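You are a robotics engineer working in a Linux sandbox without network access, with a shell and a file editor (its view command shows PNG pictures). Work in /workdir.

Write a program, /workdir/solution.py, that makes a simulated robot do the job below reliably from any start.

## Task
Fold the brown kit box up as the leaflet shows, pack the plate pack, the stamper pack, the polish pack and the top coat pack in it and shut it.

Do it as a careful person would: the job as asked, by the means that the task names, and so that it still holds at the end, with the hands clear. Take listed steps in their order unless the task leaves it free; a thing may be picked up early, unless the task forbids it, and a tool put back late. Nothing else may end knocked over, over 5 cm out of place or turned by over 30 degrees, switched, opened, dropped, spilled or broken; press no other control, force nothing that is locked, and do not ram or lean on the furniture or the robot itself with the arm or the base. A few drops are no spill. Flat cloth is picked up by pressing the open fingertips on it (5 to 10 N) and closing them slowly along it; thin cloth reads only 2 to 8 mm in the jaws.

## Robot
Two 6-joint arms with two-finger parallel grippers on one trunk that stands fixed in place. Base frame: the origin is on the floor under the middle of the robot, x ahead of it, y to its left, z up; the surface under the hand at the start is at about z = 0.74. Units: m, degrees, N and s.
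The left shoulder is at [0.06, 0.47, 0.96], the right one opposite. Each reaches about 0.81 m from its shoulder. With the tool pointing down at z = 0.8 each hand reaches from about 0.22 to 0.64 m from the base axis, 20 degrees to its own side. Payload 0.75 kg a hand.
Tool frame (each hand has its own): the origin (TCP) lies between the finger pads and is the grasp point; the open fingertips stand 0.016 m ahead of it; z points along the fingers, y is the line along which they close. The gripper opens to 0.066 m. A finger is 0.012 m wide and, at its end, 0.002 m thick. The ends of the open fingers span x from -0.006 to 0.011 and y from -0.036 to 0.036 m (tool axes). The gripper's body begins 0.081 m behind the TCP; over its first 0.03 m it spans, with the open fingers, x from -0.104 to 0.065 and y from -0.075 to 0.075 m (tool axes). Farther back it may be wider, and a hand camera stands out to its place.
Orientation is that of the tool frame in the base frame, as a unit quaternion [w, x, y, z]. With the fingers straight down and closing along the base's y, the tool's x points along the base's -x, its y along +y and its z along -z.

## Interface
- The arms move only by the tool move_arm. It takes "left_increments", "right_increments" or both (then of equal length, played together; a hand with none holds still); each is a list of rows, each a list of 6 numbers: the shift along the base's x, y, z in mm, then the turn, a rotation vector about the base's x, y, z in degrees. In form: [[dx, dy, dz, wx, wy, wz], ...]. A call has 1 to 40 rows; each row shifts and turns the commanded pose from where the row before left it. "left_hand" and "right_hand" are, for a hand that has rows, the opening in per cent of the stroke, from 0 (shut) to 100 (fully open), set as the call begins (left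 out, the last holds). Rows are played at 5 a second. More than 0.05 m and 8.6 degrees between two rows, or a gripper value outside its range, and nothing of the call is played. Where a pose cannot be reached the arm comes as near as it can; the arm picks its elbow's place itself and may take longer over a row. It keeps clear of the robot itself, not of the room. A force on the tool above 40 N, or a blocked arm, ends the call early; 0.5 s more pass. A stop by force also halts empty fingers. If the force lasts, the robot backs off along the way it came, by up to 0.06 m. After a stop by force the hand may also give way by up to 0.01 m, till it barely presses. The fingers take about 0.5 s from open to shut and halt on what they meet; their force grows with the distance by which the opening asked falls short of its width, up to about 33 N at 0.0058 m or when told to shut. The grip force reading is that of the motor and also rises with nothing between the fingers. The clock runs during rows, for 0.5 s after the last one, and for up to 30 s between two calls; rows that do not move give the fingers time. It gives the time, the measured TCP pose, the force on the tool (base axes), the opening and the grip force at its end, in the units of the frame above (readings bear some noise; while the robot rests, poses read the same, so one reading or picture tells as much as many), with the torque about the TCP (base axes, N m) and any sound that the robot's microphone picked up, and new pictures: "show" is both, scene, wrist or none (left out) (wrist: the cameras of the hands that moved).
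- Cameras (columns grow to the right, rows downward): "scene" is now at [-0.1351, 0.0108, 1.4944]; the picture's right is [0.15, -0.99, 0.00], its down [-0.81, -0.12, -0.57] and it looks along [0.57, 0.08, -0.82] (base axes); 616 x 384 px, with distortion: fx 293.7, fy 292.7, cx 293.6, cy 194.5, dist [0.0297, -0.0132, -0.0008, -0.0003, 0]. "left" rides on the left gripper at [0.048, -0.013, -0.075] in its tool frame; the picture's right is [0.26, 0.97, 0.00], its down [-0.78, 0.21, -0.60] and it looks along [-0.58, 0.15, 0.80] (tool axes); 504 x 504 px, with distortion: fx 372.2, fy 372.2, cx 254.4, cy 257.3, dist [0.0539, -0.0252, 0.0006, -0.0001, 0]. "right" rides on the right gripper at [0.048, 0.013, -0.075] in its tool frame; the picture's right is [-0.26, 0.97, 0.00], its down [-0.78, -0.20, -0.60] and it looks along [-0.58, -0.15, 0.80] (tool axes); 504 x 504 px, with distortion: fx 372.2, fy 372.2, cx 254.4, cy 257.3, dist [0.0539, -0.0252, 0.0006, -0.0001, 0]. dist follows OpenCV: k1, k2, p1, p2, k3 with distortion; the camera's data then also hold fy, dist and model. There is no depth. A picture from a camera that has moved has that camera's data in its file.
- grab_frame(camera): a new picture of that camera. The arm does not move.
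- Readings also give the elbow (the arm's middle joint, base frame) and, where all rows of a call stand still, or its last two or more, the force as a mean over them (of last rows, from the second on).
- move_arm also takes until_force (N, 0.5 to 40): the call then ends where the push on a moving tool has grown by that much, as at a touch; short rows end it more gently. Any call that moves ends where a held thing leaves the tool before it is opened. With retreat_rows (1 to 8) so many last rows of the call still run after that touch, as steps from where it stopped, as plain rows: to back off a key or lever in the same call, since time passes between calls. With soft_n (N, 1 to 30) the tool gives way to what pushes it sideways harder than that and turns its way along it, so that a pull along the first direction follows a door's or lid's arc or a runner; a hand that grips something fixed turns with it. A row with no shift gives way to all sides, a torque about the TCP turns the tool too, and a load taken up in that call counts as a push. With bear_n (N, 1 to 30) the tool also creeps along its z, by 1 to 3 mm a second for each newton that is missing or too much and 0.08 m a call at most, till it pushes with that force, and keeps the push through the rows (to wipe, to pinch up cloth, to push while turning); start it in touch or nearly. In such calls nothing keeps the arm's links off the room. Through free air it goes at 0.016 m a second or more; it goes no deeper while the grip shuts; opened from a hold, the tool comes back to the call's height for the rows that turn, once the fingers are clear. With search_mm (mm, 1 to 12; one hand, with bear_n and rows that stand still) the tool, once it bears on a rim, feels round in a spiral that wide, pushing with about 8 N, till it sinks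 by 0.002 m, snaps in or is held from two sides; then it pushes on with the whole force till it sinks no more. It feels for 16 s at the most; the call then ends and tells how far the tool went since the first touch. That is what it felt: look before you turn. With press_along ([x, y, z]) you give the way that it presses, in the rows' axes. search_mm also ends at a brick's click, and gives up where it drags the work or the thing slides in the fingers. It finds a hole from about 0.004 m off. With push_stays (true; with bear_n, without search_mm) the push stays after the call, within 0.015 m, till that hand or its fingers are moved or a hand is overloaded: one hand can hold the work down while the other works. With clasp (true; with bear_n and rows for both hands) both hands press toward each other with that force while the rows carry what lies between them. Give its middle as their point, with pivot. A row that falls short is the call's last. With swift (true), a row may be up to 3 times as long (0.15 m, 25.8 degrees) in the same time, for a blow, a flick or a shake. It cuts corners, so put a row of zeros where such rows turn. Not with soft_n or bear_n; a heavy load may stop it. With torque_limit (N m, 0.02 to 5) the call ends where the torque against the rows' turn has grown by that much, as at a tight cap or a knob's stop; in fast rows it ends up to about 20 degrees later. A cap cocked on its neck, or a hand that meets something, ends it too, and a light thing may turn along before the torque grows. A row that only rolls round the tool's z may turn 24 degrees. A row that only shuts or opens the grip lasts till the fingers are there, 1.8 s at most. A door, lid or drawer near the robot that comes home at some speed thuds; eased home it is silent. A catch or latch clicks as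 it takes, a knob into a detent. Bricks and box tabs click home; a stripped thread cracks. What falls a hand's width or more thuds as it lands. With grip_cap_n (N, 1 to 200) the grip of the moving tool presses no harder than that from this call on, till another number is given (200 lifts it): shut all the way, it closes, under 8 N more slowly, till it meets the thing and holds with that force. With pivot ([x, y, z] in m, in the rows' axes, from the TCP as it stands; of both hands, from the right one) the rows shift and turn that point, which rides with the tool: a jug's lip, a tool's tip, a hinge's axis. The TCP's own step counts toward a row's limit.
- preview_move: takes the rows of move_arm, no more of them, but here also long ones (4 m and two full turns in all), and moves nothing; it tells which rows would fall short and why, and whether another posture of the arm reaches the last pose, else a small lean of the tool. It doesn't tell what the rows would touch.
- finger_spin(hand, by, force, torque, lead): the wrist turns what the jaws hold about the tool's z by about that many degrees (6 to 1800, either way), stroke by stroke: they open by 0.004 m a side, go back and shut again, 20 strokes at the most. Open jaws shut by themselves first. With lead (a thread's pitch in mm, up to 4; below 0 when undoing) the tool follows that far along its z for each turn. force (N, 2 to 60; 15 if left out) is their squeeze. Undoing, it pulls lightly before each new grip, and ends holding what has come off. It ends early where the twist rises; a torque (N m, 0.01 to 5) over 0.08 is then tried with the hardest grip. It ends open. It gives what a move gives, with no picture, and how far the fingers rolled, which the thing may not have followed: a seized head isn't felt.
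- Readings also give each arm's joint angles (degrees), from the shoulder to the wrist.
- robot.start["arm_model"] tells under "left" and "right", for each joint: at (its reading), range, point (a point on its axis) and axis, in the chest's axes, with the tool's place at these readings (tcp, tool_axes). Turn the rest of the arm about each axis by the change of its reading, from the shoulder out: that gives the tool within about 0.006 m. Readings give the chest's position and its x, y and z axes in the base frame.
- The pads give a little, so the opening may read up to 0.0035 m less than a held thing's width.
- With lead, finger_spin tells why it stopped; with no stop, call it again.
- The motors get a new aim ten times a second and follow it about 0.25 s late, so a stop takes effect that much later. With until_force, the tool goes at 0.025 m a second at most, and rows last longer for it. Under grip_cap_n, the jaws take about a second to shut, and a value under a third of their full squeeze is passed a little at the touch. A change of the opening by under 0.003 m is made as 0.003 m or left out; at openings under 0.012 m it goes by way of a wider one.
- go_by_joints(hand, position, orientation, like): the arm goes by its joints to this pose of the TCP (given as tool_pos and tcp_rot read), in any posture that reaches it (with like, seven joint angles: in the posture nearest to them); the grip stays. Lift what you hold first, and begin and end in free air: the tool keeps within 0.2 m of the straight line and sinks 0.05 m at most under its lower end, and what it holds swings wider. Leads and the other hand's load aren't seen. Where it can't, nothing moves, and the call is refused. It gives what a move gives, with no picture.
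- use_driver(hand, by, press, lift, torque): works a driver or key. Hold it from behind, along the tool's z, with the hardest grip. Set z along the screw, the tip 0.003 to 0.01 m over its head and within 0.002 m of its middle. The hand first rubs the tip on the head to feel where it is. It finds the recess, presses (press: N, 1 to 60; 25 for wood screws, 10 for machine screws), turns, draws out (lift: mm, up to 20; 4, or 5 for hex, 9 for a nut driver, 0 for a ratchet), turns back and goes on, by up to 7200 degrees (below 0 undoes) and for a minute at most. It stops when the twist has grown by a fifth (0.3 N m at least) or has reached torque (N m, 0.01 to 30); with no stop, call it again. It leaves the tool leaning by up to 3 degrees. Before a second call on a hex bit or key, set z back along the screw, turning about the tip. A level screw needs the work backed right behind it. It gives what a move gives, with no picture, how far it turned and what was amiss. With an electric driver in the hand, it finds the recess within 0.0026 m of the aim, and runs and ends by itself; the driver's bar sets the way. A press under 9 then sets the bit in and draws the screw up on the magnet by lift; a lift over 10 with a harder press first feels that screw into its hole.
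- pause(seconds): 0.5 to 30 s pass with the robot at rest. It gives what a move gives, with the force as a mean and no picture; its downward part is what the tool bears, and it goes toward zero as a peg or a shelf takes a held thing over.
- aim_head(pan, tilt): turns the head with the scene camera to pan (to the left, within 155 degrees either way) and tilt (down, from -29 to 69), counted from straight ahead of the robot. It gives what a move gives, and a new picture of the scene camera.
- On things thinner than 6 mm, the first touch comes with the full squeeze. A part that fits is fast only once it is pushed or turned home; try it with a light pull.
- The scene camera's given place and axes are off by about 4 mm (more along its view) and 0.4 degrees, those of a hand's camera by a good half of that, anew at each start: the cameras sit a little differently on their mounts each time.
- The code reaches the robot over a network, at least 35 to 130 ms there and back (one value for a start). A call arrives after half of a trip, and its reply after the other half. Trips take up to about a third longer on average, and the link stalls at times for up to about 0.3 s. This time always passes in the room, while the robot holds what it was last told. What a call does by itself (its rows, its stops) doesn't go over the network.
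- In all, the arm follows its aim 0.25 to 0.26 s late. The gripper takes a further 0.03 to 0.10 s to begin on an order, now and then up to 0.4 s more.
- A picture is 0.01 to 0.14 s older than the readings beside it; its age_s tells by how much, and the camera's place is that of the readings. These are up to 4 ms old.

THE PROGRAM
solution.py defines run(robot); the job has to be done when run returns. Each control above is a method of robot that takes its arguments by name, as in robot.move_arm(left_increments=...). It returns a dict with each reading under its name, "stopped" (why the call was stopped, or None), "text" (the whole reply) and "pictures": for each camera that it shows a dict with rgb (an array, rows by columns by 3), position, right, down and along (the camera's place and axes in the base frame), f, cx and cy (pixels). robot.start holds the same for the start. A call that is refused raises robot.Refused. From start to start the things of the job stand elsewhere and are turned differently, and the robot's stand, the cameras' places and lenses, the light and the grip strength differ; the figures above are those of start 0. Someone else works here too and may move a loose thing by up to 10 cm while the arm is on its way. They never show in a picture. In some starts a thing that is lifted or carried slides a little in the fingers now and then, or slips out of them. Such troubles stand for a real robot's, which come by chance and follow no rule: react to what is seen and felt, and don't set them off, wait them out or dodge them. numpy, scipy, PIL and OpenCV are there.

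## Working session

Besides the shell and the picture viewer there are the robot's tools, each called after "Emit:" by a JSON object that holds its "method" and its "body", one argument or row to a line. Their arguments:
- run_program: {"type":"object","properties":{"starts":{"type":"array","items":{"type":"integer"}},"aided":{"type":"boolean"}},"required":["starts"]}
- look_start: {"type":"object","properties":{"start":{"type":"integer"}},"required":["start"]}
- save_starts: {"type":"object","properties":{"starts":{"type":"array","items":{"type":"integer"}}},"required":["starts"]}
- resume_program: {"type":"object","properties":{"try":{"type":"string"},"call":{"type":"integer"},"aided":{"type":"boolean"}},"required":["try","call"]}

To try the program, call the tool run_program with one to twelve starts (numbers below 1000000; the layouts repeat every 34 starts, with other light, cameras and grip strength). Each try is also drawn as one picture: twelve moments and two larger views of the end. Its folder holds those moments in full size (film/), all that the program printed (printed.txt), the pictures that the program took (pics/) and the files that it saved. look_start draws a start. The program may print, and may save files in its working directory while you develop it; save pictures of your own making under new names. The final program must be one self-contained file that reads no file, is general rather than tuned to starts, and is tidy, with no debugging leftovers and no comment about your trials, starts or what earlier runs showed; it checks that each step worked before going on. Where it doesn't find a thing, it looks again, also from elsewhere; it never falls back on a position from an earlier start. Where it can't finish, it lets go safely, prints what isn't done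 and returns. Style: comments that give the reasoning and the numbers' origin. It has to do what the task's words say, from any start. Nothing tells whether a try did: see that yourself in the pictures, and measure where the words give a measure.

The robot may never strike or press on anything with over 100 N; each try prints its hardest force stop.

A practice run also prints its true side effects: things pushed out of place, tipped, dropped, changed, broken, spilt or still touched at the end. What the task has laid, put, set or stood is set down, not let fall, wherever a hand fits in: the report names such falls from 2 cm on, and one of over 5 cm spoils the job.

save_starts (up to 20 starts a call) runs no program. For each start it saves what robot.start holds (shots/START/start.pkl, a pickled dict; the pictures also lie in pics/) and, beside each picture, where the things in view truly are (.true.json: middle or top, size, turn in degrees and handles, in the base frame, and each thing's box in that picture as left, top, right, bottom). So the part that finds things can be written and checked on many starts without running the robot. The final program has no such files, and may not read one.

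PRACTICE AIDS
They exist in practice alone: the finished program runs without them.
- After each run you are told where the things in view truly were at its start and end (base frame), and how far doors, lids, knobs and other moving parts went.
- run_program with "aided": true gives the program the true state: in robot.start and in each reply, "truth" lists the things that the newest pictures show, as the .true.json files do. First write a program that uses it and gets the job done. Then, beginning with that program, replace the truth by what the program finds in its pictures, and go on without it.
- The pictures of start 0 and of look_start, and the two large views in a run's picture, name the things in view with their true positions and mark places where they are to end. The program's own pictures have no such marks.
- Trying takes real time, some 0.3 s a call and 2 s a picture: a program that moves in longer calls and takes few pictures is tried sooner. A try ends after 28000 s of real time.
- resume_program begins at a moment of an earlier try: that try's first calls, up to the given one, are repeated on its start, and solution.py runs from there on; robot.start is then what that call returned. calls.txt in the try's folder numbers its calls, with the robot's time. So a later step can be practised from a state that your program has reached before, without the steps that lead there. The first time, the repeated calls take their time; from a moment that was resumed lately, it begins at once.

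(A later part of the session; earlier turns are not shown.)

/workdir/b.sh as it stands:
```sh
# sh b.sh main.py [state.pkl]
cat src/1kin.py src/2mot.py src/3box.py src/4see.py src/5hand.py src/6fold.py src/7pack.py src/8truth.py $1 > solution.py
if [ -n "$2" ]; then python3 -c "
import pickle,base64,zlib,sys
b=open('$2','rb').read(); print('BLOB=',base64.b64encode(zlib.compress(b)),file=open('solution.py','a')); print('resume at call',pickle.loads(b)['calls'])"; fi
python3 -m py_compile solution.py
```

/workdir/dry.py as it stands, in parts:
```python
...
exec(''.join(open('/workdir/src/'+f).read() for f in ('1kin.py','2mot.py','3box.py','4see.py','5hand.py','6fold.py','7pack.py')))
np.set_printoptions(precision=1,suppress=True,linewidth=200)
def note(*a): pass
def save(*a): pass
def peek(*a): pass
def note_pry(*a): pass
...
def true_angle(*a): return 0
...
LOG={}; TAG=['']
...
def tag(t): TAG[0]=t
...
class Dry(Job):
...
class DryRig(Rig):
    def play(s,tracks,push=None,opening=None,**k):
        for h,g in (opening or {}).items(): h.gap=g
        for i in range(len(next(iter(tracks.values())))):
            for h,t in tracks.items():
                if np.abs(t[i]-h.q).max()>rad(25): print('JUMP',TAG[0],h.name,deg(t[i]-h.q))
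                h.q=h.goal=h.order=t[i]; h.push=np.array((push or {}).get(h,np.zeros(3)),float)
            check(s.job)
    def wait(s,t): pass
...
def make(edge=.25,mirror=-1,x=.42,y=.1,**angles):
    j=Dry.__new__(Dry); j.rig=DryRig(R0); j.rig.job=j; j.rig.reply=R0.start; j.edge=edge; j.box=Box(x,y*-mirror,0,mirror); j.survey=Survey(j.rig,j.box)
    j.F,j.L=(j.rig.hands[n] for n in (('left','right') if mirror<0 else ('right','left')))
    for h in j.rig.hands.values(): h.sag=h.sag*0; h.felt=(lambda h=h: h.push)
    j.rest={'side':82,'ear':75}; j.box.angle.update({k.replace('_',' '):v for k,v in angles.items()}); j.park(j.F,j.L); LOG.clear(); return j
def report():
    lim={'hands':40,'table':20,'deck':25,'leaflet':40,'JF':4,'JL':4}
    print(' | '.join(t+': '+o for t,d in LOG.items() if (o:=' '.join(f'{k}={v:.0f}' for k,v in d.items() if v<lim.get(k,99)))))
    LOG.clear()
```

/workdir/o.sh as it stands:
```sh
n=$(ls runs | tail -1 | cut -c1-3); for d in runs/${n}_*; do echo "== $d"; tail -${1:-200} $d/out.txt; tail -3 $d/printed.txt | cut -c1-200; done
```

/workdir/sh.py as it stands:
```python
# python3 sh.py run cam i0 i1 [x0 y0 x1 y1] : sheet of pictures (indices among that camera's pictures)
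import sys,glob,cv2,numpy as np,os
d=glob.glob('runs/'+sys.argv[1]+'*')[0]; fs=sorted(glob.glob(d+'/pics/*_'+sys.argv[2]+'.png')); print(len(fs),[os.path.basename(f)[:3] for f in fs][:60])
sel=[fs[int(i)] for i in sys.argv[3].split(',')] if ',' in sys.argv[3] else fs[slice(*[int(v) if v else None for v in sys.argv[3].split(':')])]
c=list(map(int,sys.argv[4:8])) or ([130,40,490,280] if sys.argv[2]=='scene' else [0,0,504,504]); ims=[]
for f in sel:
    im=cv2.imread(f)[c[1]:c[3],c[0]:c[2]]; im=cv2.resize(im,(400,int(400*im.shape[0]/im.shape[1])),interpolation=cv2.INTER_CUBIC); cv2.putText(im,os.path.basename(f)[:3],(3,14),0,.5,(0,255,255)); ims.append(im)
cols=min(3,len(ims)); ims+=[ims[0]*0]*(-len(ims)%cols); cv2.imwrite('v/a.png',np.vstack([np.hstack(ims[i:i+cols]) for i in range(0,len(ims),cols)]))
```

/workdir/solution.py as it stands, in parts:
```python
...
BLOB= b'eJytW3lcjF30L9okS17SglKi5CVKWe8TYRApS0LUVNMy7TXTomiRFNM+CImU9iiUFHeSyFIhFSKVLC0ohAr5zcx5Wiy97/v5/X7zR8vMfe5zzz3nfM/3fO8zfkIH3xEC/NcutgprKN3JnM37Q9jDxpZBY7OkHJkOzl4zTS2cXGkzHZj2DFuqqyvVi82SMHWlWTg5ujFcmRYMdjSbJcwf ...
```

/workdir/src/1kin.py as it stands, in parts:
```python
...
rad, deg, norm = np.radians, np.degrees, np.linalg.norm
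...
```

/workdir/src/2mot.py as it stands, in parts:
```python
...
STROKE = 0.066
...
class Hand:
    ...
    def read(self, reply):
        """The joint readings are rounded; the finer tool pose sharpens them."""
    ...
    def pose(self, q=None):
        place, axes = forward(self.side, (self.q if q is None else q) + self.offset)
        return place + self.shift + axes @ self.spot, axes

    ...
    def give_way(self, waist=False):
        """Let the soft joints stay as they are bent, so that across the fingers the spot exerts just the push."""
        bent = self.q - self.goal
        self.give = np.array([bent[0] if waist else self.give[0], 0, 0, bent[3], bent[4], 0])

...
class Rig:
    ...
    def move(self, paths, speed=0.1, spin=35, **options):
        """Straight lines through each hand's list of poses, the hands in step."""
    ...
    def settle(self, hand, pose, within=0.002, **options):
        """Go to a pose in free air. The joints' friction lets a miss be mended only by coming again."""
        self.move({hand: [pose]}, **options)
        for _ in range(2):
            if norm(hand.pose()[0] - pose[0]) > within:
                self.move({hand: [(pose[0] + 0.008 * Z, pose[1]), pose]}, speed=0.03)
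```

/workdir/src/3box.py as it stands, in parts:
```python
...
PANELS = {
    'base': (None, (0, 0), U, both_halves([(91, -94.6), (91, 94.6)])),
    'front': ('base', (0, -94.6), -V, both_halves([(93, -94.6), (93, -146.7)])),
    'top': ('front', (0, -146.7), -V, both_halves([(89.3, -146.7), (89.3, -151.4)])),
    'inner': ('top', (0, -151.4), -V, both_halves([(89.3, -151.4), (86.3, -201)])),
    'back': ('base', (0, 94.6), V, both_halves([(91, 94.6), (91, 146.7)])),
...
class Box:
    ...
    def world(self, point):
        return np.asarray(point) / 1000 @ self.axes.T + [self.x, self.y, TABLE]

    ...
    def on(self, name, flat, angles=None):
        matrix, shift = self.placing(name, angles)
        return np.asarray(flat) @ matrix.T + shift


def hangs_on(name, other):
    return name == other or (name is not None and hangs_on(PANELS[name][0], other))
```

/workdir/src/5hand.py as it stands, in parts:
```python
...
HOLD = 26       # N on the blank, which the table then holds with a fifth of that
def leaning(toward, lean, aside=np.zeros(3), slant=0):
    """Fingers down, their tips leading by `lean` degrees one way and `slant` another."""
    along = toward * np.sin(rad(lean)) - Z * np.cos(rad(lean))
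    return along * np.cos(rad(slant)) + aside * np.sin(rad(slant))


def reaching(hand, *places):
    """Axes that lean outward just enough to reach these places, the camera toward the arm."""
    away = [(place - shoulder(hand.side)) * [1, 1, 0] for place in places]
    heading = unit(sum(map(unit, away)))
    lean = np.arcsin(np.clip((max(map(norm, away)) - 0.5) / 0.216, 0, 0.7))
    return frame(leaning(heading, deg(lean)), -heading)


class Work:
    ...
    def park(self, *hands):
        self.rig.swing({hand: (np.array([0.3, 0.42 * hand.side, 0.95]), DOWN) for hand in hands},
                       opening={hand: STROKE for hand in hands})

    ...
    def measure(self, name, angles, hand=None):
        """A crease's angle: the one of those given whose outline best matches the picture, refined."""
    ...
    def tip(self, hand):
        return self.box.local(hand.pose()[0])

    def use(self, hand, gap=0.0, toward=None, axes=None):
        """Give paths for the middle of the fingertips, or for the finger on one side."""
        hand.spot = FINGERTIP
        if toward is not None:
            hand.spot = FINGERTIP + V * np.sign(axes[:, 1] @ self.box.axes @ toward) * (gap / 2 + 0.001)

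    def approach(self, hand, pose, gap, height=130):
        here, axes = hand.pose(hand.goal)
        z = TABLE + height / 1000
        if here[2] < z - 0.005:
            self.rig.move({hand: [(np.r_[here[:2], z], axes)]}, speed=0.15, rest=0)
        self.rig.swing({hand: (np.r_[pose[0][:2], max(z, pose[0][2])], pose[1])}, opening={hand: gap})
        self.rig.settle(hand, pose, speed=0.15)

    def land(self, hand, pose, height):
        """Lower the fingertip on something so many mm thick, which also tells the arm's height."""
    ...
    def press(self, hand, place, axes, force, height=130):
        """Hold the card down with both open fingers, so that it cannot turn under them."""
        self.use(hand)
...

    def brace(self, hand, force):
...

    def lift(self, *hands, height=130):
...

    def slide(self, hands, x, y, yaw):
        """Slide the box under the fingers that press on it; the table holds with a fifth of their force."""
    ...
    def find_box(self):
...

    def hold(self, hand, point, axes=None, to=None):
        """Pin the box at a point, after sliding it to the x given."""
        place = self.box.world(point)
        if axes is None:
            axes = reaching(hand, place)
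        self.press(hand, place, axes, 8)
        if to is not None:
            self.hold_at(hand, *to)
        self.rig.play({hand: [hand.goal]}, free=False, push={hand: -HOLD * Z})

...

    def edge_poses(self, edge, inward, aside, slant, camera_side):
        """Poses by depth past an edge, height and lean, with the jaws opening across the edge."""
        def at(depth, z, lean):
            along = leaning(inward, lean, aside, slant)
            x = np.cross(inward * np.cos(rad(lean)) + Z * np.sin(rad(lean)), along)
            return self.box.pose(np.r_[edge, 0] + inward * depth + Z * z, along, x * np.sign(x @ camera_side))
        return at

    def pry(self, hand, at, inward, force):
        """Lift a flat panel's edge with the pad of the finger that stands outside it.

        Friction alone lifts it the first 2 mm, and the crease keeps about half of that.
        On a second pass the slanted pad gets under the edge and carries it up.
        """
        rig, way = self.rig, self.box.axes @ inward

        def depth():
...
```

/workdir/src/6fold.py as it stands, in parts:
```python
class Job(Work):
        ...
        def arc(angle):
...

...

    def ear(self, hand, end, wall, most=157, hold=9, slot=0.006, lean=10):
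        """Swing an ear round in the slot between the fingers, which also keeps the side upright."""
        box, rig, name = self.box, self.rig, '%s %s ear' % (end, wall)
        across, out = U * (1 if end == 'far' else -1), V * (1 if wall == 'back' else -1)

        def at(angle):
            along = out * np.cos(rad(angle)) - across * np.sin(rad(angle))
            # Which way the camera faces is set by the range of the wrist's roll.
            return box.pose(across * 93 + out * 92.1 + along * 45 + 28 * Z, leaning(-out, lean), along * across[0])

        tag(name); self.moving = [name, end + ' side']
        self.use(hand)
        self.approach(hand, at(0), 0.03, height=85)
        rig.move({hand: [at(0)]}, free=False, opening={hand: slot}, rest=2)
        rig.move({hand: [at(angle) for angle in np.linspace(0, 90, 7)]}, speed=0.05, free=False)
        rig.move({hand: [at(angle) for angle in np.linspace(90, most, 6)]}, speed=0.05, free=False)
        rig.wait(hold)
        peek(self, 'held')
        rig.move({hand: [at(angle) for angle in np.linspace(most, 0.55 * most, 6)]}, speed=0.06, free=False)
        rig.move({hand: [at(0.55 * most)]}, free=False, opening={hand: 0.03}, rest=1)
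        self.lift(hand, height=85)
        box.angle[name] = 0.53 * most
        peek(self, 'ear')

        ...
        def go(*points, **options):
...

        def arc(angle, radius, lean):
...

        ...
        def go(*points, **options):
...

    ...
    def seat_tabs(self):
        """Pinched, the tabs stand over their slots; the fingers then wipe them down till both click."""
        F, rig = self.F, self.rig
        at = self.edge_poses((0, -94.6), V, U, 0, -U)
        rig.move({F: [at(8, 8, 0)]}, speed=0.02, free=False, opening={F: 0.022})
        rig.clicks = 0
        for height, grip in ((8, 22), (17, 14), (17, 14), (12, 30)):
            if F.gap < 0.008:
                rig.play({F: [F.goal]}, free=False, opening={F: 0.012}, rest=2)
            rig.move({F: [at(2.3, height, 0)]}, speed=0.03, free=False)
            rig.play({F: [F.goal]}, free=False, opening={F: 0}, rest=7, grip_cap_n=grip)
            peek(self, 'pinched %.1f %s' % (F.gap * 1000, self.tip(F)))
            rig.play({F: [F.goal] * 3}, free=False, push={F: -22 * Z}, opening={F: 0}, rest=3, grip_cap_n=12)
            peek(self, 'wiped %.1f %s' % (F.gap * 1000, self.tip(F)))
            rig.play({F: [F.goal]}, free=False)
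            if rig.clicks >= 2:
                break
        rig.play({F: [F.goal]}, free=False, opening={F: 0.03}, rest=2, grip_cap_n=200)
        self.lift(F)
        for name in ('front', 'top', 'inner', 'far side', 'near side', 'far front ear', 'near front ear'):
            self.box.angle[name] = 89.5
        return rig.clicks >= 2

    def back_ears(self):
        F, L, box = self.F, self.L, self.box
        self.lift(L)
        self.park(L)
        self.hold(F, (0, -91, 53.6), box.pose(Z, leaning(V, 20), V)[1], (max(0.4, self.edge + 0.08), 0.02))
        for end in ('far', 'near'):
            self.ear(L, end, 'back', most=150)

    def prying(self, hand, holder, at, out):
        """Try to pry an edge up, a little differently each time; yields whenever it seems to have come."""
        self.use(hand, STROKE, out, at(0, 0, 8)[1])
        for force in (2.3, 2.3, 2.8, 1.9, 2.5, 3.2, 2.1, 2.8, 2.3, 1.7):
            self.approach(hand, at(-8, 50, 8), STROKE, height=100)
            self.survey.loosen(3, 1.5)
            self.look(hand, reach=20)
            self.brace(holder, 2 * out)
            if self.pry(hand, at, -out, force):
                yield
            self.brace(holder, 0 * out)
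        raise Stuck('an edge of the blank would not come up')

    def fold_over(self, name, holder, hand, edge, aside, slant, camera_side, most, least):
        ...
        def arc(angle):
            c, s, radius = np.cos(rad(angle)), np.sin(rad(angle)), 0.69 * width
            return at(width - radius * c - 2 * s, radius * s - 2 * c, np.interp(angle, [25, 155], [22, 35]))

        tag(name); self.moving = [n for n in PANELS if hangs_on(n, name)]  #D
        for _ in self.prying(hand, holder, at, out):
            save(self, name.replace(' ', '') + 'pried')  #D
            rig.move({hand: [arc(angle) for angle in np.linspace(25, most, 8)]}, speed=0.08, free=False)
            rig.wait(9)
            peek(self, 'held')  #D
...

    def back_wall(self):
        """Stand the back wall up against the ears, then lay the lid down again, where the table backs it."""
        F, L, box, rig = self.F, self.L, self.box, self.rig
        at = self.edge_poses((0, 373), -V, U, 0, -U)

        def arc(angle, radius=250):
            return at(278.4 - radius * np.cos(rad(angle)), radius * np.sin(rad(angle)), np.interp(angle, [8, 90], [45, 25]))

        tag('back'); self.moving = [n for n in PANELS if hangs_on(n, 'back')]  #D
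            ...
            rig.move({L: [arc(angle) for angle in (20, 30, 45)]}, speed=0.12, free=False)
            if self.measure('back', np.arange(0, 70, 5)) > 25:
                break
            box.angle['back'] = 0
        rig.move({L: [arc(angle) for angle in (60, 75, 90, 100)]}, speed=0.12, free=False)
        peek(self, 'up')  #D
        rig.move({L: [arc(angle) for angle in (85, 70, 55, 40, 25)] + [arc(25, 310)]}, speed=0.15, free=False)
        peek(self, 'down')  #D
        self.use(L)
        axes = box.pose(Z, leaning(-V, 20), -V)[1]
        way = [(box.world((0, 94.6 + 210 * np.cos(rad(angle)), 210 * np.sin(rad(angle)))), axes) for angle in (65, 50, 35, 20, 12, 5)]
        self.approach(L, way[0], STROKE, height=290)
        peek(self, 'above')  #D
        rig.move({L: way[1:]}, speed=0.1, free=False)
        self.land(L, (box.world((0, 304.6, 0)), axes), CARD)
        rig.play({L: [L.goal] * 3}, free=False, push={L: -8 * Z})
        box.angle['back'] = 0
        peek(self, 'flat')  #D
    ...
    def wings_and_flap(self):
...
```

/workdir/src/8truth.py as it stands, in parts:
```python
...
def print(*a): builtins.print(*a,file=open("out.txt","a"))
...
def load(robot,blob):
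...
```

```bash
cd /workdir; python3 - <<'E'
p='src/5hand.py'; s=open(p).read()
s=s[:s.index("    def pry(self")]+'''    def pry(self, hand, at, inward, force, width, top):
        """Lift a flat panel's edge to the height `top` with the pad of the finger that stands outside it.

        Friction alone lifts it the first 2 mm, and the crease keeps about half of that.
        On a second pass the slanted pad gets under the edge and carries it up.
        """
        rig, way = self.rig, self.box.axes @ inward

        def depth():
            return (hand.pose()[0] - at(0, 0, 8)[0]) @ way * 1000

        def raise_edge(edge, lean, height, unstuck=-np.inf):
            """Gives the heights ordered last and as the tip left the table, its depth then, and whether the edge still stops it."""
            rig.settle(hand, at(edge - 5, 6, lean), within=0.004, speed=0.03)
            floor = self.land(hand, at(edge - 5, 0, lean), 0)
            z = leaving = floor - 2.4
            met = now = depth()
            for _ in range(20):
                rig.move({hand: [at(edge, z, lean)]}, speed=0.015, free=False, rest=0, push={hand: way * force})
                note_pry(self, hand, at, inward)  #D
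                # As the table lets go of the tip, the push slides it in. It is raised only once it has stopped.
                sliding, now = depth() > now + 0.8, depth()
                hand.give_way(waist=sliding)
                risen = self.tip(hand)[2] - floor
                leaving, met = z if risen < 0.6 else leaving, now if risen < 1.2 else met
                stopped = now < min(met + 3, 8)
                if not stopped or (risen > height and not sliding):
                    break
                if not sliding:
                    # The joints' friction holds the tip down for some mm more; meanwhile the blank creeps.
                    z = max(z + (0.8 if risen > 0.3 else 1.2), unstuck - 1 if now > edge - 1 else z)
            note_pry(self, hand, at, inward, True)  #D
            return z, leaving, met, stopped

        edge = -0.5
        for _ in range(3):
            z, leaving, met, stopped = raise_edge(edge, 6, 1.9)
            if stopped:
                break
            edge = max(met, -2) if met < 7 else edge - 4
        else:
            return False
        # Sinking while it lets go, the pad would wipe the edge flat again.
        rig.move({hand: [at(edge, z + 1.5, 6)]}, speed=0.003, free=False, push={hand: -0.5 * way})
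        edge = met
        z, _, met, stopped = raise_edge(edge, 11, 0.3, leaving)
        if not stopped:
            return False
        # Friction creeps, so this lift is made in one go.
        ups = np.linspace(0, top, round(top / 6.3) + 1)[1:]
        ins = width - np.sqrt(width ** 2 - ups ** 2)
        rig.move({hand: [at(edge + step, z + up, np.interp(up, [6, 19, 38], [17, 20, 23])) for step, up in zip(ins, ups)]},
                 speed=0.03, free=False, push={hand: hand.push})
        note_pry(self, hand, at, inward, True)  #D
        return depth() < met + ins[-1] + 14

'''
open(p,'w').write(s)
p='src/6fold.py'; s=open(p).read()
s=s.replace("def prying(self, hand, holder, at, out):","def prying(self, hand, holder, at, out, width=52, top=19):").replace("self.pry(hand, at, -out, force)","self.pry(hand, at, -out, force, width, top)")
s=s.replace('''            c, s, radius = np.cos(rad(angle)), np.sin(rad(angle)), 0.69 * width
            return at(width - radius * c - 2 * s, radius * s - 2 * c, np.interp(angle, [25, 155], [22, 35]))

        tag(name); self.moving = [n for n in PANELS if hangs_on(n, name)]  #D
        for _ in self.prying(hand, holder, at, out):
            save(self, name.replace(' ', '') + 'pried')  #D
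            rig.move({hand: [arc(angle) for angle in np.linspace(25, most, 8)]}, speed=0.08, free=False)
''','''            c, s, radius = np.cos(rad(angle)), np.sin(rad(angle)), width * np.interp(angle, [50, 80], [0.82, 0.69])
            return at(width - radius * c - 2 * s, radius * s - 2 * c, np.interp(angle, [25, 155], [22, 35]))

        tag(name); self.moving = [n for n in PANELS if hangs_on(n, name)]  #D
        for _ in self.prying(hand, holder, at, out, width, 0.72 * width):
            rig.move({hand: [arc(angle) for angle in np.linspace(58, most, 7)]}, speed=0.07, free=False)
''')
a=s.index("    def back_wall(self):"); b=s.index("        self.use(L)\n        axes = box.pose(Z, leaning(-V, 20), -V)[1]")
s=s[:a]+'''    def scoop(self, end, angle):
        """The lower finger under the lid, whose end lies so many mm from the back wall's crease.

        Pushed at its very end, the heavy lid would bend at its own crease. So the fingers
        turn flatter than the lid and reach under it, and the back wall's crease gives first.
        """
        inside = np.interp(angle, [4, 9, 14, 19, 26], [3, 8, 18, 40, 62])
        lean = np.interp(angle, [4, 9, 14, 19, 26, 98], [22, 38, 56, 72, 72, 0])
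        at = self.edge_poses((0, 94.6), -V, U, 0, -U)
        return at(-(end - inside) * np.cos(rad(angle)), (end - inside) * np.sin(rad(angle)), lean)

    def back_wall(self):
        """Stand the back wall up against the ears, then lay the lid down again, where the table backs it."""
        F, L, box, rig = self.F, self.L, self.box, self.rig
        tag('back'); self.moving = [n for n in PANELS if hangs_on(n, 'back')]  #D
        for _ in self.prying(L, F, self.edge_poses((0, 373), -V, U, 0, -U), V):
            self.brace(F, 0 * V)
            peek(self, 'pried')  #D
            rig.move({L: [self.scoop(278.4, angle) for angle in (9, 14, 19, 26, 35, 45)]}, speed=0.07, free=False)
            if self.measure('back', np.arange(0, 70, 5)) > 25:
                break
            box.angle['back'] = 0
        rig.move({L: [self.scoop(278.4, angle) for angle in (56, 67, 78, 89, 98)]}, speed=0.1, free=False)
        peek(self, 'up')  #D
        rig.move({L: [self.scoop(278.4, angle) for angle in (85, 70, 55, 40, 26)] + [self.scoop(360, 26)]}, speed=0.12, free=False)
        peek(self, 'down')  #D
'''+s[b:]
open(p,'w').write(s)
E
cat > src/7pack.py <<'E'

    def shut1(self):
        F, L, box, rig = self.F, self.L, self.box, self.rig
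        tag('shut'); self.moving = list(PANELS)  #D
        self.hold(F, (0, -91.5, 53.6), box.pose(Z, leaning(V, 30), V)[1], (max(0.38, self.edge + 0.1), 0.0))
        at = self.edge_poses((0, 146.7), -V, U, 0, -U)
        self.use(L)

        def on_flap(angle):
            c, s = np.cos(rad(angle)), np.sin(rad(angle))
            return at(-181 * c + 20 * s, 181 * s + 20 * c, -0.8 * angle)

        for most in (25, 35):
            self.approach(L, on_flap(0), 0.045, height=110)
            rig.play({L: [L.goal]}, free=False, opening={L: 0}, rest=5, grip_cap_n=8)
            rig.move({L: [on_flap(angle) for angle in np.linspace(0, most, 5)]}, speed=0.06, free=False, rest=8)
            peek(self, 'lifted %d gap %.1f' % (most, L.gap * 1000))  #D
            rig.play({L: [L.goal]}, free=False, opening={L: STROKE}, rest=3, grip_cap_n=200)
            self.lift(L, height=200)
            peek(self, 'rest')  #D
            if true_angle(box, 'lid') + true_angle(box, 'back') > 6: break

    def shut2(self):
        F, L, box, rig = self.F, self.L, self.box, self.rig
        at = self.edge_poses((0, 94.6), -V, U, 0, -U)
        self.use(L, STROKE, V, at(0, 0, 0)[1])
        self.approach(L, at(-315, 40, 35), STROKE, height=190)
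        rig.move({L: [at(-300, 6, 35), at(-228, 6, 35)]}, speed=0.06, free=False)
        peek(self, 'under')  #D
        for part in ((9, 14, 19, 26), (35, 45), (56, 67, 78, 89, 98)):
            rig.move({L: [self.scoop(234, angle) for angle in part]}, speed=0.07, free=False)
            peek(self, 'up %d' % part[-1])  #D

    def shut3(self):
        F, L, box, rig = self.F, self.L, self.box, self.rig
        at = self.edge_poses((0, 94.6), -V, U, 0, -U)

        def on_lid(back, lid, t, lean):
            point = box.on('lid', (0, 146.7 + t, -1), {'back': back, 'lid': lid})
            return at(94.6 - point[1], point[2], lean)

        rig.move({L: [on_lid(84, 18, 160, 0), on_lid(84, 20, 160, 45)]}, speed=0.06, free=False)
        peek(self, 'turned')  #D
        rig.play({L: [L.goal]}, free=False, opening={L: 0}, rest=3)
        self.use(L)
        for step in ((84, 22, 160, 45), (86, 28, 70, 40), (86, 40, 70, 35), (86, 52, 70, 30), (85, 64, 70, 25), (85, 72, 70, 20)):
            rig.move({L: [on_lid(*step)]}, speed=0.05, free=False)
            peek(self, 'at %s' % (step,))  #D
        save(self, 'seventy')  #D
        self.lift(F, height=90)
        for step in ((85, 78, 70, 20), (85, 84, 70, 20), (85, 92, 70, 20), (88, 94, 70, 20), (92, 92, 70, 20)):
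            rig.move({L: [on_lid(*step)]}, speed=0.03, free=False)
            peek(self, 'at %s' % (step,))  #D
        self.lift(L)
        peek(self, 'let go')  #D
        rig.wait(10)
        peek(self, 'later')  #D
E
sed -i 's/^def save(\*a): pass/def save(*a): pass\nTRUE={}/' dry.py
cat > t5.py <<'E'
from dry import *
import dry
Dry.pry=lambda s,h,at,i,f,w,t: s.rig.move({h:[at(-9,0,6),at(0,20,22)]}) or True
_sl=Dry.slide
def sl(s,*a):
    m=s.moving; s.moving=list(PANELS); _sl(s,*a); s.moving=m
Dry.slide=sl
for edge in (.19,.32):
        j=make(edge,-1,max(.42,edge+.12),far_side=89,near_side=89,far_front_ear=89,near_front_ear=89,front=90,top=90,inner=90); box=j.box
        j.rig.reply=dict(j.rig.reply,text=''); j.rest.update(wing=99,flap=90,back=40)
        try:
            j.back_ears(); j.back_wall(); j.wings_and_flap(); j.park(j.F,j.L); j.shut1(); tag('s2'); j.shut2(); tag('s3'); j.shut3()
        except Stuck as e: print(TAG,e)
        for d in LOG.values():
            for k in list(d):
                if k in('F:front','F:top','F:inner') or 'front ear' in k: d.pop(k)
        print(edge,end=' '); report()
E
python3 t5.py
```

```text
['back'] the right hand cannot reach [ 0.4 -0.   1. ]
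0.19 near back ear: hands=25
['back'] the right hand cannot reach [ 0.4 -0.   1. ]
0.32 near back ear: hands=25
```

```bash
cd /workdir; python3 - <<'E'
p='src/6fold.py'; s=open(p).read()
s=s.replace("""        at = self.edge_poses((0, 94.6), -V, U, 0, -U)
        return at(-(end""","""        at = self.edge_poses((0, 94.6), -V, U, np.interp(angle, [26, 70], [0, 20]), -U)
        return at(-(end""")
open(p,'w').write(s)
p='src/7pack.py'; s=open(p).read()
s=s.replace("""        at = self.edge_poses((0, 94.6), -V, U, 0, -U)

        def on_lid""","""        at = self.edge_poses((0, 94.6), -V, U, 20, -U)

        def on_lid""")
open(p,'w').write(s)
E
sed -i 's/np.set_printoptions(precision=1/np.set_printoptions(precision=3/' dry.py; python3 t5.py
```

```text
['s3'] the right hand cannot reach [ 0.38  -0.071  0.857]
0.19 near back ear: hands=25 | near wing: hands=32 | swap: hands=39 | flap: hands=31
0.32 s3: JL=3 | near back ear: hands=25 | near wing: hands=32 | swap: hands=39 | flap: hands=31
```

```bash
cd /workdir; python3 - <<'E'
p='src/7pack.py'; s=open(p).read()
s=s.replace("""        at = self.edge_poses((0, 94.6), -V, U, 20, -U)

        def on_lid(back, lid, t, lean):
""","""
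        def on_lid(back, lid, t, lean):
            at = self.edge_poses((0, 94.6), -V, U, np.interp(lean, [0, 40], [20, 0]), -U)
""")
open(p,'w').write(s)
E
python3 t5.py
cat > src/9b.py <<'E'
def run(robot):
    job=load(robot,BLOB); rig=job.rig; F,L=job.F,job.L; box=job.box
    job.shut1(); save(job,'lifted'); job.shut2(); save(job,'up'); job.shut3()
E
sh b.sh src/9b.py runs/057_start16/wings.pkl
```

```text
0.19 near back ear: hands=25 | near wing: hands=32 | swap: hands=39 | flap: hands=31
0.32 near back ear: hands=25 | near wing: hands=32 | swap: hands=39 | flap: hands=31
resume at call 697
```

Emit:
{"method": "resume_program", "body": {
  "try": "057_start16",
  "call": 697,
  "aided": true
}}

```text
start 16: the program ran to its end; ended at 1058 s after 65 calls; force stops 0; side effects: none; picture: runs/058_start16/film.png
truly, at the start (base frame, m): brown kit box middle [0.387, 0.099, 0.741], turned 175.0 degrees; plate pack middle [0.609, -0.363, 0.749], turned -63.0 degrees; brown kit box inside top [0.387, 0.098, 0.742], turned 175.0 degrees; stamper pack middle [0.349, -0.435, 0.753], turned 3.0 degrees; polish pack middle [0.396, 0.381, 0.753], turned 74.0 degrees; top coat pack middle [0.642, 0.427, 0.753], turned -33.0 degrees; brown kit box lid middle [0.366, -0.138, 0.741], turned to 0.0 degrees (shut 90.0, open 0.0); brown kit box left lid wing middle [0.474, -0.151, 0.741], turned to 0.0 degrees (shut 90.0, open 0.0); brown kit box lid flap middle [0.356, -0.25, 0.741], turned to 0.0 degrees (shut 90.0, open 0.0); brown kit box right lid wing middle [0.258, -0.132, 0.741], turned to 0.0 degrees (shut 90.0, open 0.0); brown kit box back wall middle [0.376, -0.021, 0.741], turned to -0.0 degrees (shut 90.0, open 0.0); brown kit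 box front wall middle [0.398, 0.219, 0.741], turned to -0.0 degrees (shut 90.0, open 0.0); brown kit box wall top middle [0.4, 0.248, 0.741], turned to -0.0 degrees (shut 90.0, open 0.0); brown kit box left back ear middle [0.493, -0.031, 0.741], turned to 0.0 degrees (shut 90.0, open 0.0); brown kit box right front ear middle [0.282, 0.23, 0.741], turned to -0.0 degrees (shut 90.0, open 0.0); brown kit box inner wall middle [0.403, 0.275, 0.741], turned to -0.0 degrees (shut 90.0, open 0.0)
truly, at the end (base frame, m): brown kit box middle [0.37, -0.002, 0.741], turned -180.0 degrees; plate pack middle [0.609, -0.363, 0.749], turned -63.0 degrees; brown kit box inside top [0.37, -0.003, 0.742], turned -180.0 degrees; stamper pack middle [0.349, -0.435, 0.753], turned 3.0 degrees; polish pack middle [0.396, 0.381, 0.753], turned 74.0 degrees; brown kit box wall top middle [0.37, 0.091, 0.793], turned to 87.2 degrees (shut 90.0, open 0.0); brown kit box front wall middle [0.37, 0.093, 0.767], turned to 89.5 degrees (shut 90.0, open 0.0); brown kit box inner wall middle [0.37, 0.088, 0.768], turned to 92.0 degrees (shut 90.0, open 0.0); brown kit box left back ear middle [0.434, -0.093, 0.767], turned to 91.1 degrees (shut 90.0, open 0.0); brown kit box left side middle [0.462, -0.001, 0.767], turned to 89.2 degrees (shut 90.0, open 0.0); brown kit box right side middle [0.279, -0.002, 0.767], turned to 89.2 degrees (shut 90.0, open 0.0); brown kit box back wall middle [0.371, -0.122, 0.742], turned to 3.3 degrees (shut 90.0, open 0.0); brown kit box lid middle [0.371, -0.224, 0.794], turned to 30.1 degrees (shut 90.0, open 0.0); brown kit box left lid wing middle [0.457, -0.216, 0.814], turned to 93.0 degrees (shut 90.0, open 0.0); brown kit box right lid wing middle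 [0.284, -0.216, 0.814], turned to 91.1 degrees (shut 90.0, open 0.0); brown kit box lid flap middle [0.371, -0.286, 0.861], turned to 97.3 degrees (shut 90.0, open 0.0)
truly, parts that move: brown kit box lid turns from 90 (shut) to 0 (open) degrees: 0 at the start, 0 to 85.9 on the way, 30.1 at the end; brown kit box left lid wing turns from 90 (shut) to 0 (open) degrees: 0 at the start, 0 to 156.7 on the way, 93 at the end; brown kit box lid flap turns from 90 (shut) to 0 (open) degrees: 0 at the start, 0 to 163.1 on the way, 97.3 at the end; brown kit box right lid wing turns from 90 (shut) to 0 (open) degrees: 0 at the start, 0 to 153.4 on the way, 91.1 at the end; brown kit box back wall turns from 90 (shut) to 0 (open) degrees: -0 at the start, -7.8 to 6.1 on the way, 3.3 at the end; brown kit box front wall turns from 90 (shut) to 0 (open) degrees: -0 at the start, -0 to 90.5 on the way, 89.5 at the end; brown kit box wall top turns from 90 (shut) to 0 (open) degrees: -0 at the start, -0 to 87.2 on the way, 87.2 at the end; brown kit box left back ear turns from 90 (shut) to 0 (open) degrees: 0 at the start, 0 to 133.4 on the way, 91.1 at the end
```

```bash
cd /workdir; sh o.sh | cut -c1-220; python3 sh.py 058 scene 2: 180 60 460 260
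```

```text
== runs/058_start16
705 984s found 0.90 front=92/90 top=89/87 inner=96/92 lid=0/3? flap=91/97 fs=92/89 ffe=85/90? fbe=80/82 fw=93? ns=86/89 nfe=90? nbe=80/82 nw=81/91 | 382 -1 1 / 368 -1 0
712 997s lifted 25 gap 0.9 back=0/-8 lid=0/32 flap=91/83 | 382 -1 1 / 369 0 0 t3
716 1001s rest back=0/-4? lid=0/10 | 382 -1 1 / 369 1 0 t3
717 1002s SAVE lifted 
722 1011s under back=0/-6 lid=0/8 flap=91/98
724 1015s up 26 back=0/1 lid=0/27
726 1016s up 45 back=0/6 lid=0/44 | 382 -1 1 / 369 1 0 t4
728 1020s up 98 lid=0/86 fbe=80/133 fw=93/95 nw=81/95 | 382 -1 1 / 369 1 0 t5
729 1021s SAVE up 
731 1025s turned fbe=80/103 | 382 -1 1 / 369 1 0 t7
734 1028s at (84, 22, 160, 45) lid=0/35 fbe=80/91 fw=93 nbe=80/86 nw=81/91 | 382 -1 1 / 370 1 0 t8
736 1031s at (86, 28, 70, 40) back=0/4 | 382 -1 1 / 370 1 0 t9
738 1032s at (86, 40, 70, 35) 
740 1034s at (86, 52, 70, 30) 
742 1035s at (85, 64, 70, 25)  | 382 -1 1 / 370 1 0 t10
744 1036s at (85, 72, 70, 20) 
745 1037s SAVE seventy  | 382 -1 1 / 370 0 0 t10
749 1040s at (85, 78, 70, 20) lid=0/30 | 382 -1 1 / 370 -2 0
751 1041s at (85, 84, 70, 20) 
753 1043s at (85, 92, 70, 20) 
755 1044s at (88, 94, 70, 20) 
757 1045s at (92, 92, 70, 20) 
760 1047s let go 
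762 1058s later 
21 ['770', '777', '781', '787', '789', '791', '793', '796', '799', '801', '803', '805', '807', '809', '814', '816', '818', '820', '822', '825', '827']
```

```bash
cd /workdir; python3 - <<'E'
p='src/6fold.py'; s=open(p).read()
s=s.replace("most=157, hold=9, slot=0.006, lean=10","most=165, hold=9, slot=0.005, lean=10").replace("along * 45 + 28 * Z","along * 46 + 32 * Z")
s=s.replace("return box.pose(across * 93 + out","return box.pose(across * (93 if wall == 'front' else 91) + out")
s=s.replace("""        self.hold(F, (0, -91, 53.6), box.pose(Z, leaning(V, 20), V)[1], (max(0.4, self.edge + 0.08), 0.02))
        for end in ('far', 'near'):
            self.ear(L, end, 'back', most=150)
""","""        self.hold_tray(max(0.4, self.edge + 0.08), 0.02, 20)
        for end in ('far', 'near'):
            self.ear(L, end, 'back')

    def hold_tray(self, x, y, lean):
        \"\"\"Hold the tray by its front wall's top. Pressed hard or drawn outward there, it would tip.\"\"\"
        self.hold(self.F, (0, -91, 53.6), self.box.pose(Z, leaning(V, lean), V)[1], (x, y), force=13)
        self.brace(self.F, 1.2 * V)
""")
s=s.replace("            self.brace(F, 0 * V)\n            peek(self, 'pried')","            self.brace(F, 1.2 * V)\n            peek(self, 'pried')")
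open(p,'w').write(s)
p='src/5hand.py'; s=open(p).read()
a=s.index("    def hold(self"); b=s.index("    def edge_poses")
s=s[:a]+'''    def hold(self, hand, point, axes=None, to=None, force=HOLD):
        """Pin the box at a point, after sliding it to a place: x, and y toward the front hand."""
        place = self.box.world(point)
        self.press(hand, place, reaching(hand, place) if axes is None else axes, 8)
        if to is not None:
            self.slide((hand,), to[0], to[1] * self.F.side, 0)
        self.rig.play({hand: [hand.goal]}, free=False, push={hand: -force * Z})

'''+s[b:]
open(p,'w').write(s)
p='src/7pack.py'; s=open(p).read()
s=s.replace("self.hold(F, (0, -91.5, 53.6), box.pose(Z, leaning(V, 30), V)[1], (max(0.38, self.edge + 0.1), 0.0))","self.hold_tray(max(0.38, self.edge + 0.1), 0.0, 30)")
open(p,'w').write(s)
E
python3 t5.py
cat > src/9b.py <<'E'
def run(robot):
    job=load(robot,BLOB); rig=job.rig; F,L=job.F,job.L; box=job.box
    job.back_ears(); save(job,'backears'); job.back_wall(); save(job,'backwall'); job.wings_and_flap(); job.park(F,L); job.find_box(); save(job,'wings')
    job.shut1(); save(job,'lifted'); job.shut2(); save(job,'up'); job.shut3()
E
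sh b.sh src/9b.py runs/055_start16/locked.pkl
```

```text
0.19 near back ear: hands=23 | near wing: hands=32 | swap: hands=39 | flap: hands=31
0.32 near back ear: hands=23 | near wing: hands=32 | swap: hands=39 | flap: hands=31
resume at call 375
```

Emit:
{"method": "resume_program", "body": {
  "try": "055_start16",
  "call": 375,
  "aided": true
}}

```text
start 16: the program ran to its end; ended at 1034 s after 364 calls; force stops 0; side effects: none; picture: runs/059_start16/film.png
truly, at the start (base frame, m): brown kit box middle [0.387, 0.099, 0.741], turned 175.0 degrees; plate pack middle [0.609, -0.363, 0.749], turned -63.0 degrees; brown kit box inside top [0.387, 0.098, 0.742], turned 175.0 degrees; stamper pack middle [0.349, -0.435, 0.753], turned 3.0 degrees; polish pack middle [0.396, 0.381, 0.753], turned 74.0 degrees; top coat pack middle [0.642, 0.427, 0.753], turned -33.0 degrees; brown kit box lid middle [0.366, -0.138, 0.741], turned to 0.0 degrees (shut 90.0, open 0.0); brown kit box left lid wing middle [0.474, -0.151, 0.741], turned to 0.0 degrees (shut 90.0, open 0.0); brown kit box lid flap middle [0.356, -0.25, 0.741], turned to 0.0 degrees (shut 90.0, open 0.0); brown kit box right lid wing middle [0.258, -0.132, 0.741], turned to 0.0 degrees (shut 90.0, open 0.0); brown kit box back wall middle [0.376, -0.021, 0.741], turned to -0.0 degrees (shut 90.0, open 0.0); brown kit box front wall middle [0.398, 0.219, 0.741], turned to -0.0 degrees (shut 90.0, open 0.0); brown kit box wall top middle [0.4, 0.248, 0.741], turned to -0.0 degrees (shut 90.0, open 0.0); brown kit box left back ear middle [0.493, -0.031, 0.741], turned to 0.0 degrees (shut 90.0, open 0.0); brown kit box right front ear middle [0.282, 0.23, 0.741], turned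 to -0.0 degrees (shut 90.0, open 0.0); brown kit box inner wall middle [0.403, 0.275, 0.741], turned to -0.0 degrees (shut 90.0, open 0.0)
truly, at the end (base frame, m): brown kit box middle [0.368, -0.001, 0.741], turned -179.0 degrees; plate pack middle [0.609, -0.363, 0.749], turned -63.0 degrees; brown kit box inside top [0.369, -0.002, 0.742], turned -179.0 degrees; stamper pack middle [0.351, -0.44, 0.753], turned 4.0 degrees; polish pack middle [0.396, 0.381, 0.753], turned 74.0 degrees; brown kit box wall top middle [0.367, 0.092, 0.793], turned to 87.2 degrees (shut 90.0, open 0.0); brown kit box inner wall middle [0.367, 0.089, 0.768], turned to 92.0 degrees (shut 90.0, open 0.0); brown kit box front wall middle [0.367, 0.094, 0.767], turned to 89.5 degrees (shut 90.0, open 0.0); brown kit box left back ear middle [0.433, -0.091, 0.767], turned to 93.2 degrees (shut 90.0, open 0.0); brown kit box right back ear middle [0.306, -0.092, 0.767], turned to 94.0 degrees (shut 90.0, open 0.0); brown kit box left side middle [0.46, 0.0, 0.767], turned to 89.2 degrees (shut 90.0, open 0.0); brown kit box right side middle [0.277, -0.002, 0.767], turned to 89.2 degrees (shut 90.0, open 0.0); brown kit box back wall middle [0.37, -0.122, 0.742], turned to 1.3 degrees (shut 90.0, open 0.0); brown kit box lid middle [0.371, -0.239, 0.742], turned to -1.7 degrees (shut 90.0, open 0.0); brown kit box left lid wing middle [0.458, -0.241, 0.762], turned to 92.8 degrees (shut 90.0, open 0.0); brown kit box right lid wing middle [0.284, -0.244, 0.762], turned to 89.9 degrees (shut 90.0, open 0.0)
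truly, parts that move: brown kit box lid turns from 90 (shut) to 0 (open) degrees: 0 at the start, -2.9 to 13.2 on the way, -1.7 at the end; brown kit box left lid wing turns from 90 (shut) to 0 (open) degrees: 0 at the start, 0 to 156.5 on the way, 92.8 at the end; brown kit box lid flap turns from 90 (shut) to 0 (open) degrees: 0 at the start, 0 to 164.5 on the way, 98.4 at the end; brown kit box right lid wing turns from 90 (shut) to 0 (open) degrees: 0 at the start, 0 to 151.6 on the way, 89.9 at the end; brown kit box back wall turns from 90 (shut) to 0 (open) degrees: -0 at the start, -5 to 90.3 on the way, 1.3 at the end; brown kit box front wall turns from 90 (shut) to 0 (open) degrees: -0 at the start, -0 to 90.6 on the way, 89.5 at the end; brown kit box wall top turns from 90 (shut) to 0 (open) degrees: -0 at the start, -0 to 99.1 on the way, 87.2 at the end; brown kit box left back ear turns from 90 (shut) to 0 (open) degrees: 0 at the start, -1.2 to 160 on the way, 93.2 at the end
```

```bash
cd /workdir; sh o.sh | cut -c1-200
```

```text
== runs/059_start16
386 529s found 0.91 front=92/90 top=90/87 inner=90/92 fs=92/89 ffe=88/90? ns=89 nfe=90? | 403 12 2 / 390 13 2
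389 532s found 0.62 front=92/89 back=0/-5 lid=0/-3 | 421 38 9 / 390 18 2 t20
392 535s found 0.86 back=0 lid=0 | 388 -3 0 / 374 -3 1
401 562s held fbe=0/160 | 388 -3 0 / 380 -5 3
406 570s ear fbe=87/93
413 594s held nbe=0/161?
418 601s ear nbe=87/94 | 388 -3 0 / 379 -5 3
419 602s SAVE backears 
    landed right -3.5
   pry -4.2,-1.6 0.7,-1.2 0.8,-1.1 0.8,-1.0 0.8,-0.9 0.8,-0.8 0.7,-1.0 0.8,0.1 1.0,1.3
   pry 0.6,0.7
   pry -5.0,-0.8 1.5,-0.1 1.5,0.2 1.6,0.3 1.7,0.6 1.6,0.7 1.7,1.7
   pry -1.7,-0.6 0.2,-0.3 1.1,-0.4 1.0,-0.2
   pry 2.2,16.3
467 652s pried front=93/90 lid=0/4 | 382 -8 2 / 378 -2 1
    469 fit scene 560 0.87 strain 4.8
469 657s measured back top=92/87 inner=92 lid=0 | 390 -3 1 / 378 -2 1
   pry -2.9,-0.5 -2.4,-0.6 -0.4,-0.4 -0.3,-0.3 -0.2,-0.3 -0.2,-0.0 -0.2,0.7 -0.1,1.4
   pry -0.2,-0.3 -0.2,-0.2
   pry 0.3,16.5
492 682s pried lid=0/4 | 387 -3 1 / 378 -1 1
494 686s measured back lid=0 | 391 -1 0 / 378 0 1
   pry -5.2,-0.4 -0.5,0.3 -0.5,0.5 -0.5,0.5 -0.5,0.6 -0.5,0.8 -0.4,1.3 -0.3,2.1
   pry -4.1,-0.5 -3.2,-0.4 -1.5,-0.3 -1.4,-0.2
   pry -0.4,16.0
520 714s pried lid=0/4 | 388 -1 0 / 378 0 1
522 718s measured back back=44/35 lid=0/13 | 391 -0 0 / 379 0 1
524 722s up back=44/90? lid=0/10
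526 727s down back=44/21 lid=0/-2
531 737s above 
535 743s flat back=0 lid=0
538 748s found 0.84 front=93/90 ffe=87/90? | 429 165 0 / 414 165 1
541 751s found 0.86 top=94/87 inner=94/92 | 429 179 0 / 414 179 1
545 755s tray free 
546 756s SAVE backwall 
   pry -1.9,-0.7 -1.9,-0.8 -2.2,-1.1 -2.3,-1.2 -2.1,-1.0 -2.1,-0.7 -2.0,0.1 -2.3,1.8 -2.2,2.1 -1.9,2.7
   pry -2.0,-0.3 -2.1,-0.3 -2.2,0.2
   pry 22.4,37.7
574 800s held nw=0/152 | 428 181 0 / 414 179 1
580 806s measured near wing nw=80/90 | 429 178 0 / 414 179 1
584 813s free  | 429 178 0 / 413 178 0
594 831s found 0.70 fs=93/89 ns=88/89 | 379 123 -1 / 365 123 -1
597 834s found 0.70  | 373 135 -1 / 359 135 -1
   pry -1.4,1.5 -1.3,1.6 -1.2,1.7 -1.3,1.9 -1.3,2.1 -1.3,2.6
   pry -1.3,1.1 -1.3,1.1
   pry 11.7,30.2
621 872s held fs=91/89 fw=0/156 | 373 133 -1 / 360 137 -1
627 878s measured far wing fw=84/93 | 374 133 -2 / 360 137 -1
   pry -2.2,0.2 -0.9,0.2 -0.7,0.1 -0.7,0.3 -0.4,0.5 -0.5,0.5 -0.6,0.6 -0.6,0.8 -0.7,0.9 -0.6,1.9
   pry -5.0,0.2 -2.6,0.3 -2.1,0.4
   pry 14.4,30.9
654 919s held flap=0/164 fw=87/93 | 373 138 -2 / 359 137 -1
660 924s measured flap flap=99 fs=89 fw=90/93 | 376 139 -2 / 359 137 -1
664 932s found 0.92 fs=91/89 ffe=85/90? fw=92/93 | 373 137 -2 / 359 137 -1
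665 933s SAVE wings 
672 945s found 0.92 inner=96/92 | 380 -1 -0 / 367 -1 0
680 959s lifted 25 gap 0.8 flap=99/92 | 380 -1 -0 / 367 0 0
684 963s rest lid=0/-2
689 973s lifted 35 gap 0.9 lid=0/4 flap=99/94 | 380 -1 -0 / 369 -1 1
693 977s rest lid=0/-2
694 978s SAVE lifted 
699 988s under flap=99/114
701 991s up 26 flap=99 | 380 -1 -0 / 368 -1 1
703 993s up 45 
705 996s up 98 
706 998s SAVE up 
708 1001s turned 
711 1004s at (84, 22, 160, 45) 
713 1007s at (86, 28, 70, 40) 
715 1008s at (86, 40, 70, 35) 
717 1010s at (86, 52, 70, 30) 
719 1011s at (85, 64, 70, 25) 
721 1012s at (85, 72, 70, 20) 
722 1013s SAVE seventy 
726 1016s at (85, 78, 70, 20) 
728 1018s at (85, 84, 70, 20) 
730 1019s at (85, 92, 70, 20) 
732 1020s at (88, 94, 70, 20) 
734 1021s at (92, 92, 70, 20) 
737 1024s let go 
739 1034s later 
```

```bash
cd /workdir; python3 - <<'E'
p='src/6fold.py'; s=open(p).read()
s=s.replace("most=165, hold=9","most=160, hold=9")
a=s.index("    def back_ears(self):"); b=s.index("    def prying(")
s=s[:a]+'''    def back_ears(self):
        F, L, box = self.F, self.L, self.box
        self.rig.play({L: [L.goal]}, free=False, rest=0, push={L: -8 * Z})
        self.slide((L,), max(0.4, self.edge + 0.08), 0.02 * F.side, 0)
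        self.lift(L)
        self.park(L)
        self.hold_wall(20)
        for end in ('far', 'near'):
            self.ear(L, end, 'back')
        self.lift(F)

    def hold_wall(self, lean):
        """Hold the tray by its front wall's top. Pressed hard or drawn outward there, it would tip."""
        self.hold(self.F, (0, -91, 53.6), self.box.pose(Z, leaning(V, lean), V)[1], force=13)
        self.brace(self.F, 1.2 * V)

    def hold_floor(self, to=None):
        self.hold(self.F, (0, -35, 0), self.box.pose(Z, leaning(V, 10), V)[1], to)

'''+s[b:]
s=s.replace("""        for _ in self.prying(L, F, self.edge_poses((0, 373), -V, U, 0, -U), V):
            self.brace(F, 1.2 * V)
            peek(self, 'pried')  #D
            rig.move({L: [self.scoop(278.4, angle) for angle in (9, 14, 19, 26, 35, 45)]}, speed=0.07, free=False)
""","""        self.hold_floor()
        for _ in self.prying(L, F, self.edge_poses((0, 373), -V, U, 0, -U), V):
            # The edge lies on the very end of the pad, so the push stays on till the finger is well under it.
            rig.move({L: [self.scoop(278.4, angle) for angle in (9, 14)]}, speed=0.04, spin=20, free=False, push={L: 0.7 * L.push})
            peek(self, 'pried')  #D
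            self.brace(F, 0 * V)
            rig.move({L: [self.scoop(278.4, angle) for angle in (19, 26, 35, 45)]}, speed=0.07, free=False)
""")
open(p,'w').write(s)
p='src/7pack.py'; s=open(p).read()
s=s.replace("self.hold_tray(max(0.38, self.edge + 0.1), 0.0, 30)","self.hold_floor((max(0.36, self.edge + 0.085), 0.0)); self.lift(F); self.hold_wall(30)")
s=s.replace("-0.8 * angle)","-6 - 0.62 * angle)").replace("at = self.edge_poses((0, 146.7), -V, U, 0, -U)","at = self.edge_poses((0, 94.6), -V, U, 0, -U)").replace("-181 * c + 20 * s, 181 * s + 20 * c","-231 * c + 20 * s, 231 * s + 20 * c")
s=s.replace("for most in (25, 35):","for most in (55,):")
s=s.replace("""            peek(self, 'lifted %d gap %.1f' % (most, L.gap * 1000))  #D
""","""            peek(self, 'lifted %d gap %.1f' % (most, L.gap * 1000))  #D
            rig.move({L: [on_flap(angle) for angle in np.linspace(most, 20, 4)]}, speed=0.08, free=False)
""").replace("            if true_angle(box, 'lid') + true_angle(box, 'back') > 6: break\n","")
open(p,'w').write(s)
E
sed -i 's/j.back_ears(); /j.hold(j.L,(0,75,0),box.pose(Z,leaning(-V,28),-V)[1]); j.back_ears(); /' t5.py; python3 t5.py
cat > src/9b.py <<'E'
def run(robot):
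    job=load(robot,BLOB); rig=job.rig; F,L=job.F,job.L; box=job.box
    job.shut1(); save(job,'lifted'); job.shut2(); save(job,'up'); job.shut3()
E
sh b.sh src/9b.py runs/059_start16/wings.pkl
```

```text
0.19 near back ear: hands=22 | back: hands=21 | near wing: hands=32 | swap: hands=39 | flap: hands=31
0.32 near back ear: hands=22 | back: hands=21 | near wing: hands=32 | swap: hands=39 | flap: hands=31
resume at call 665
```

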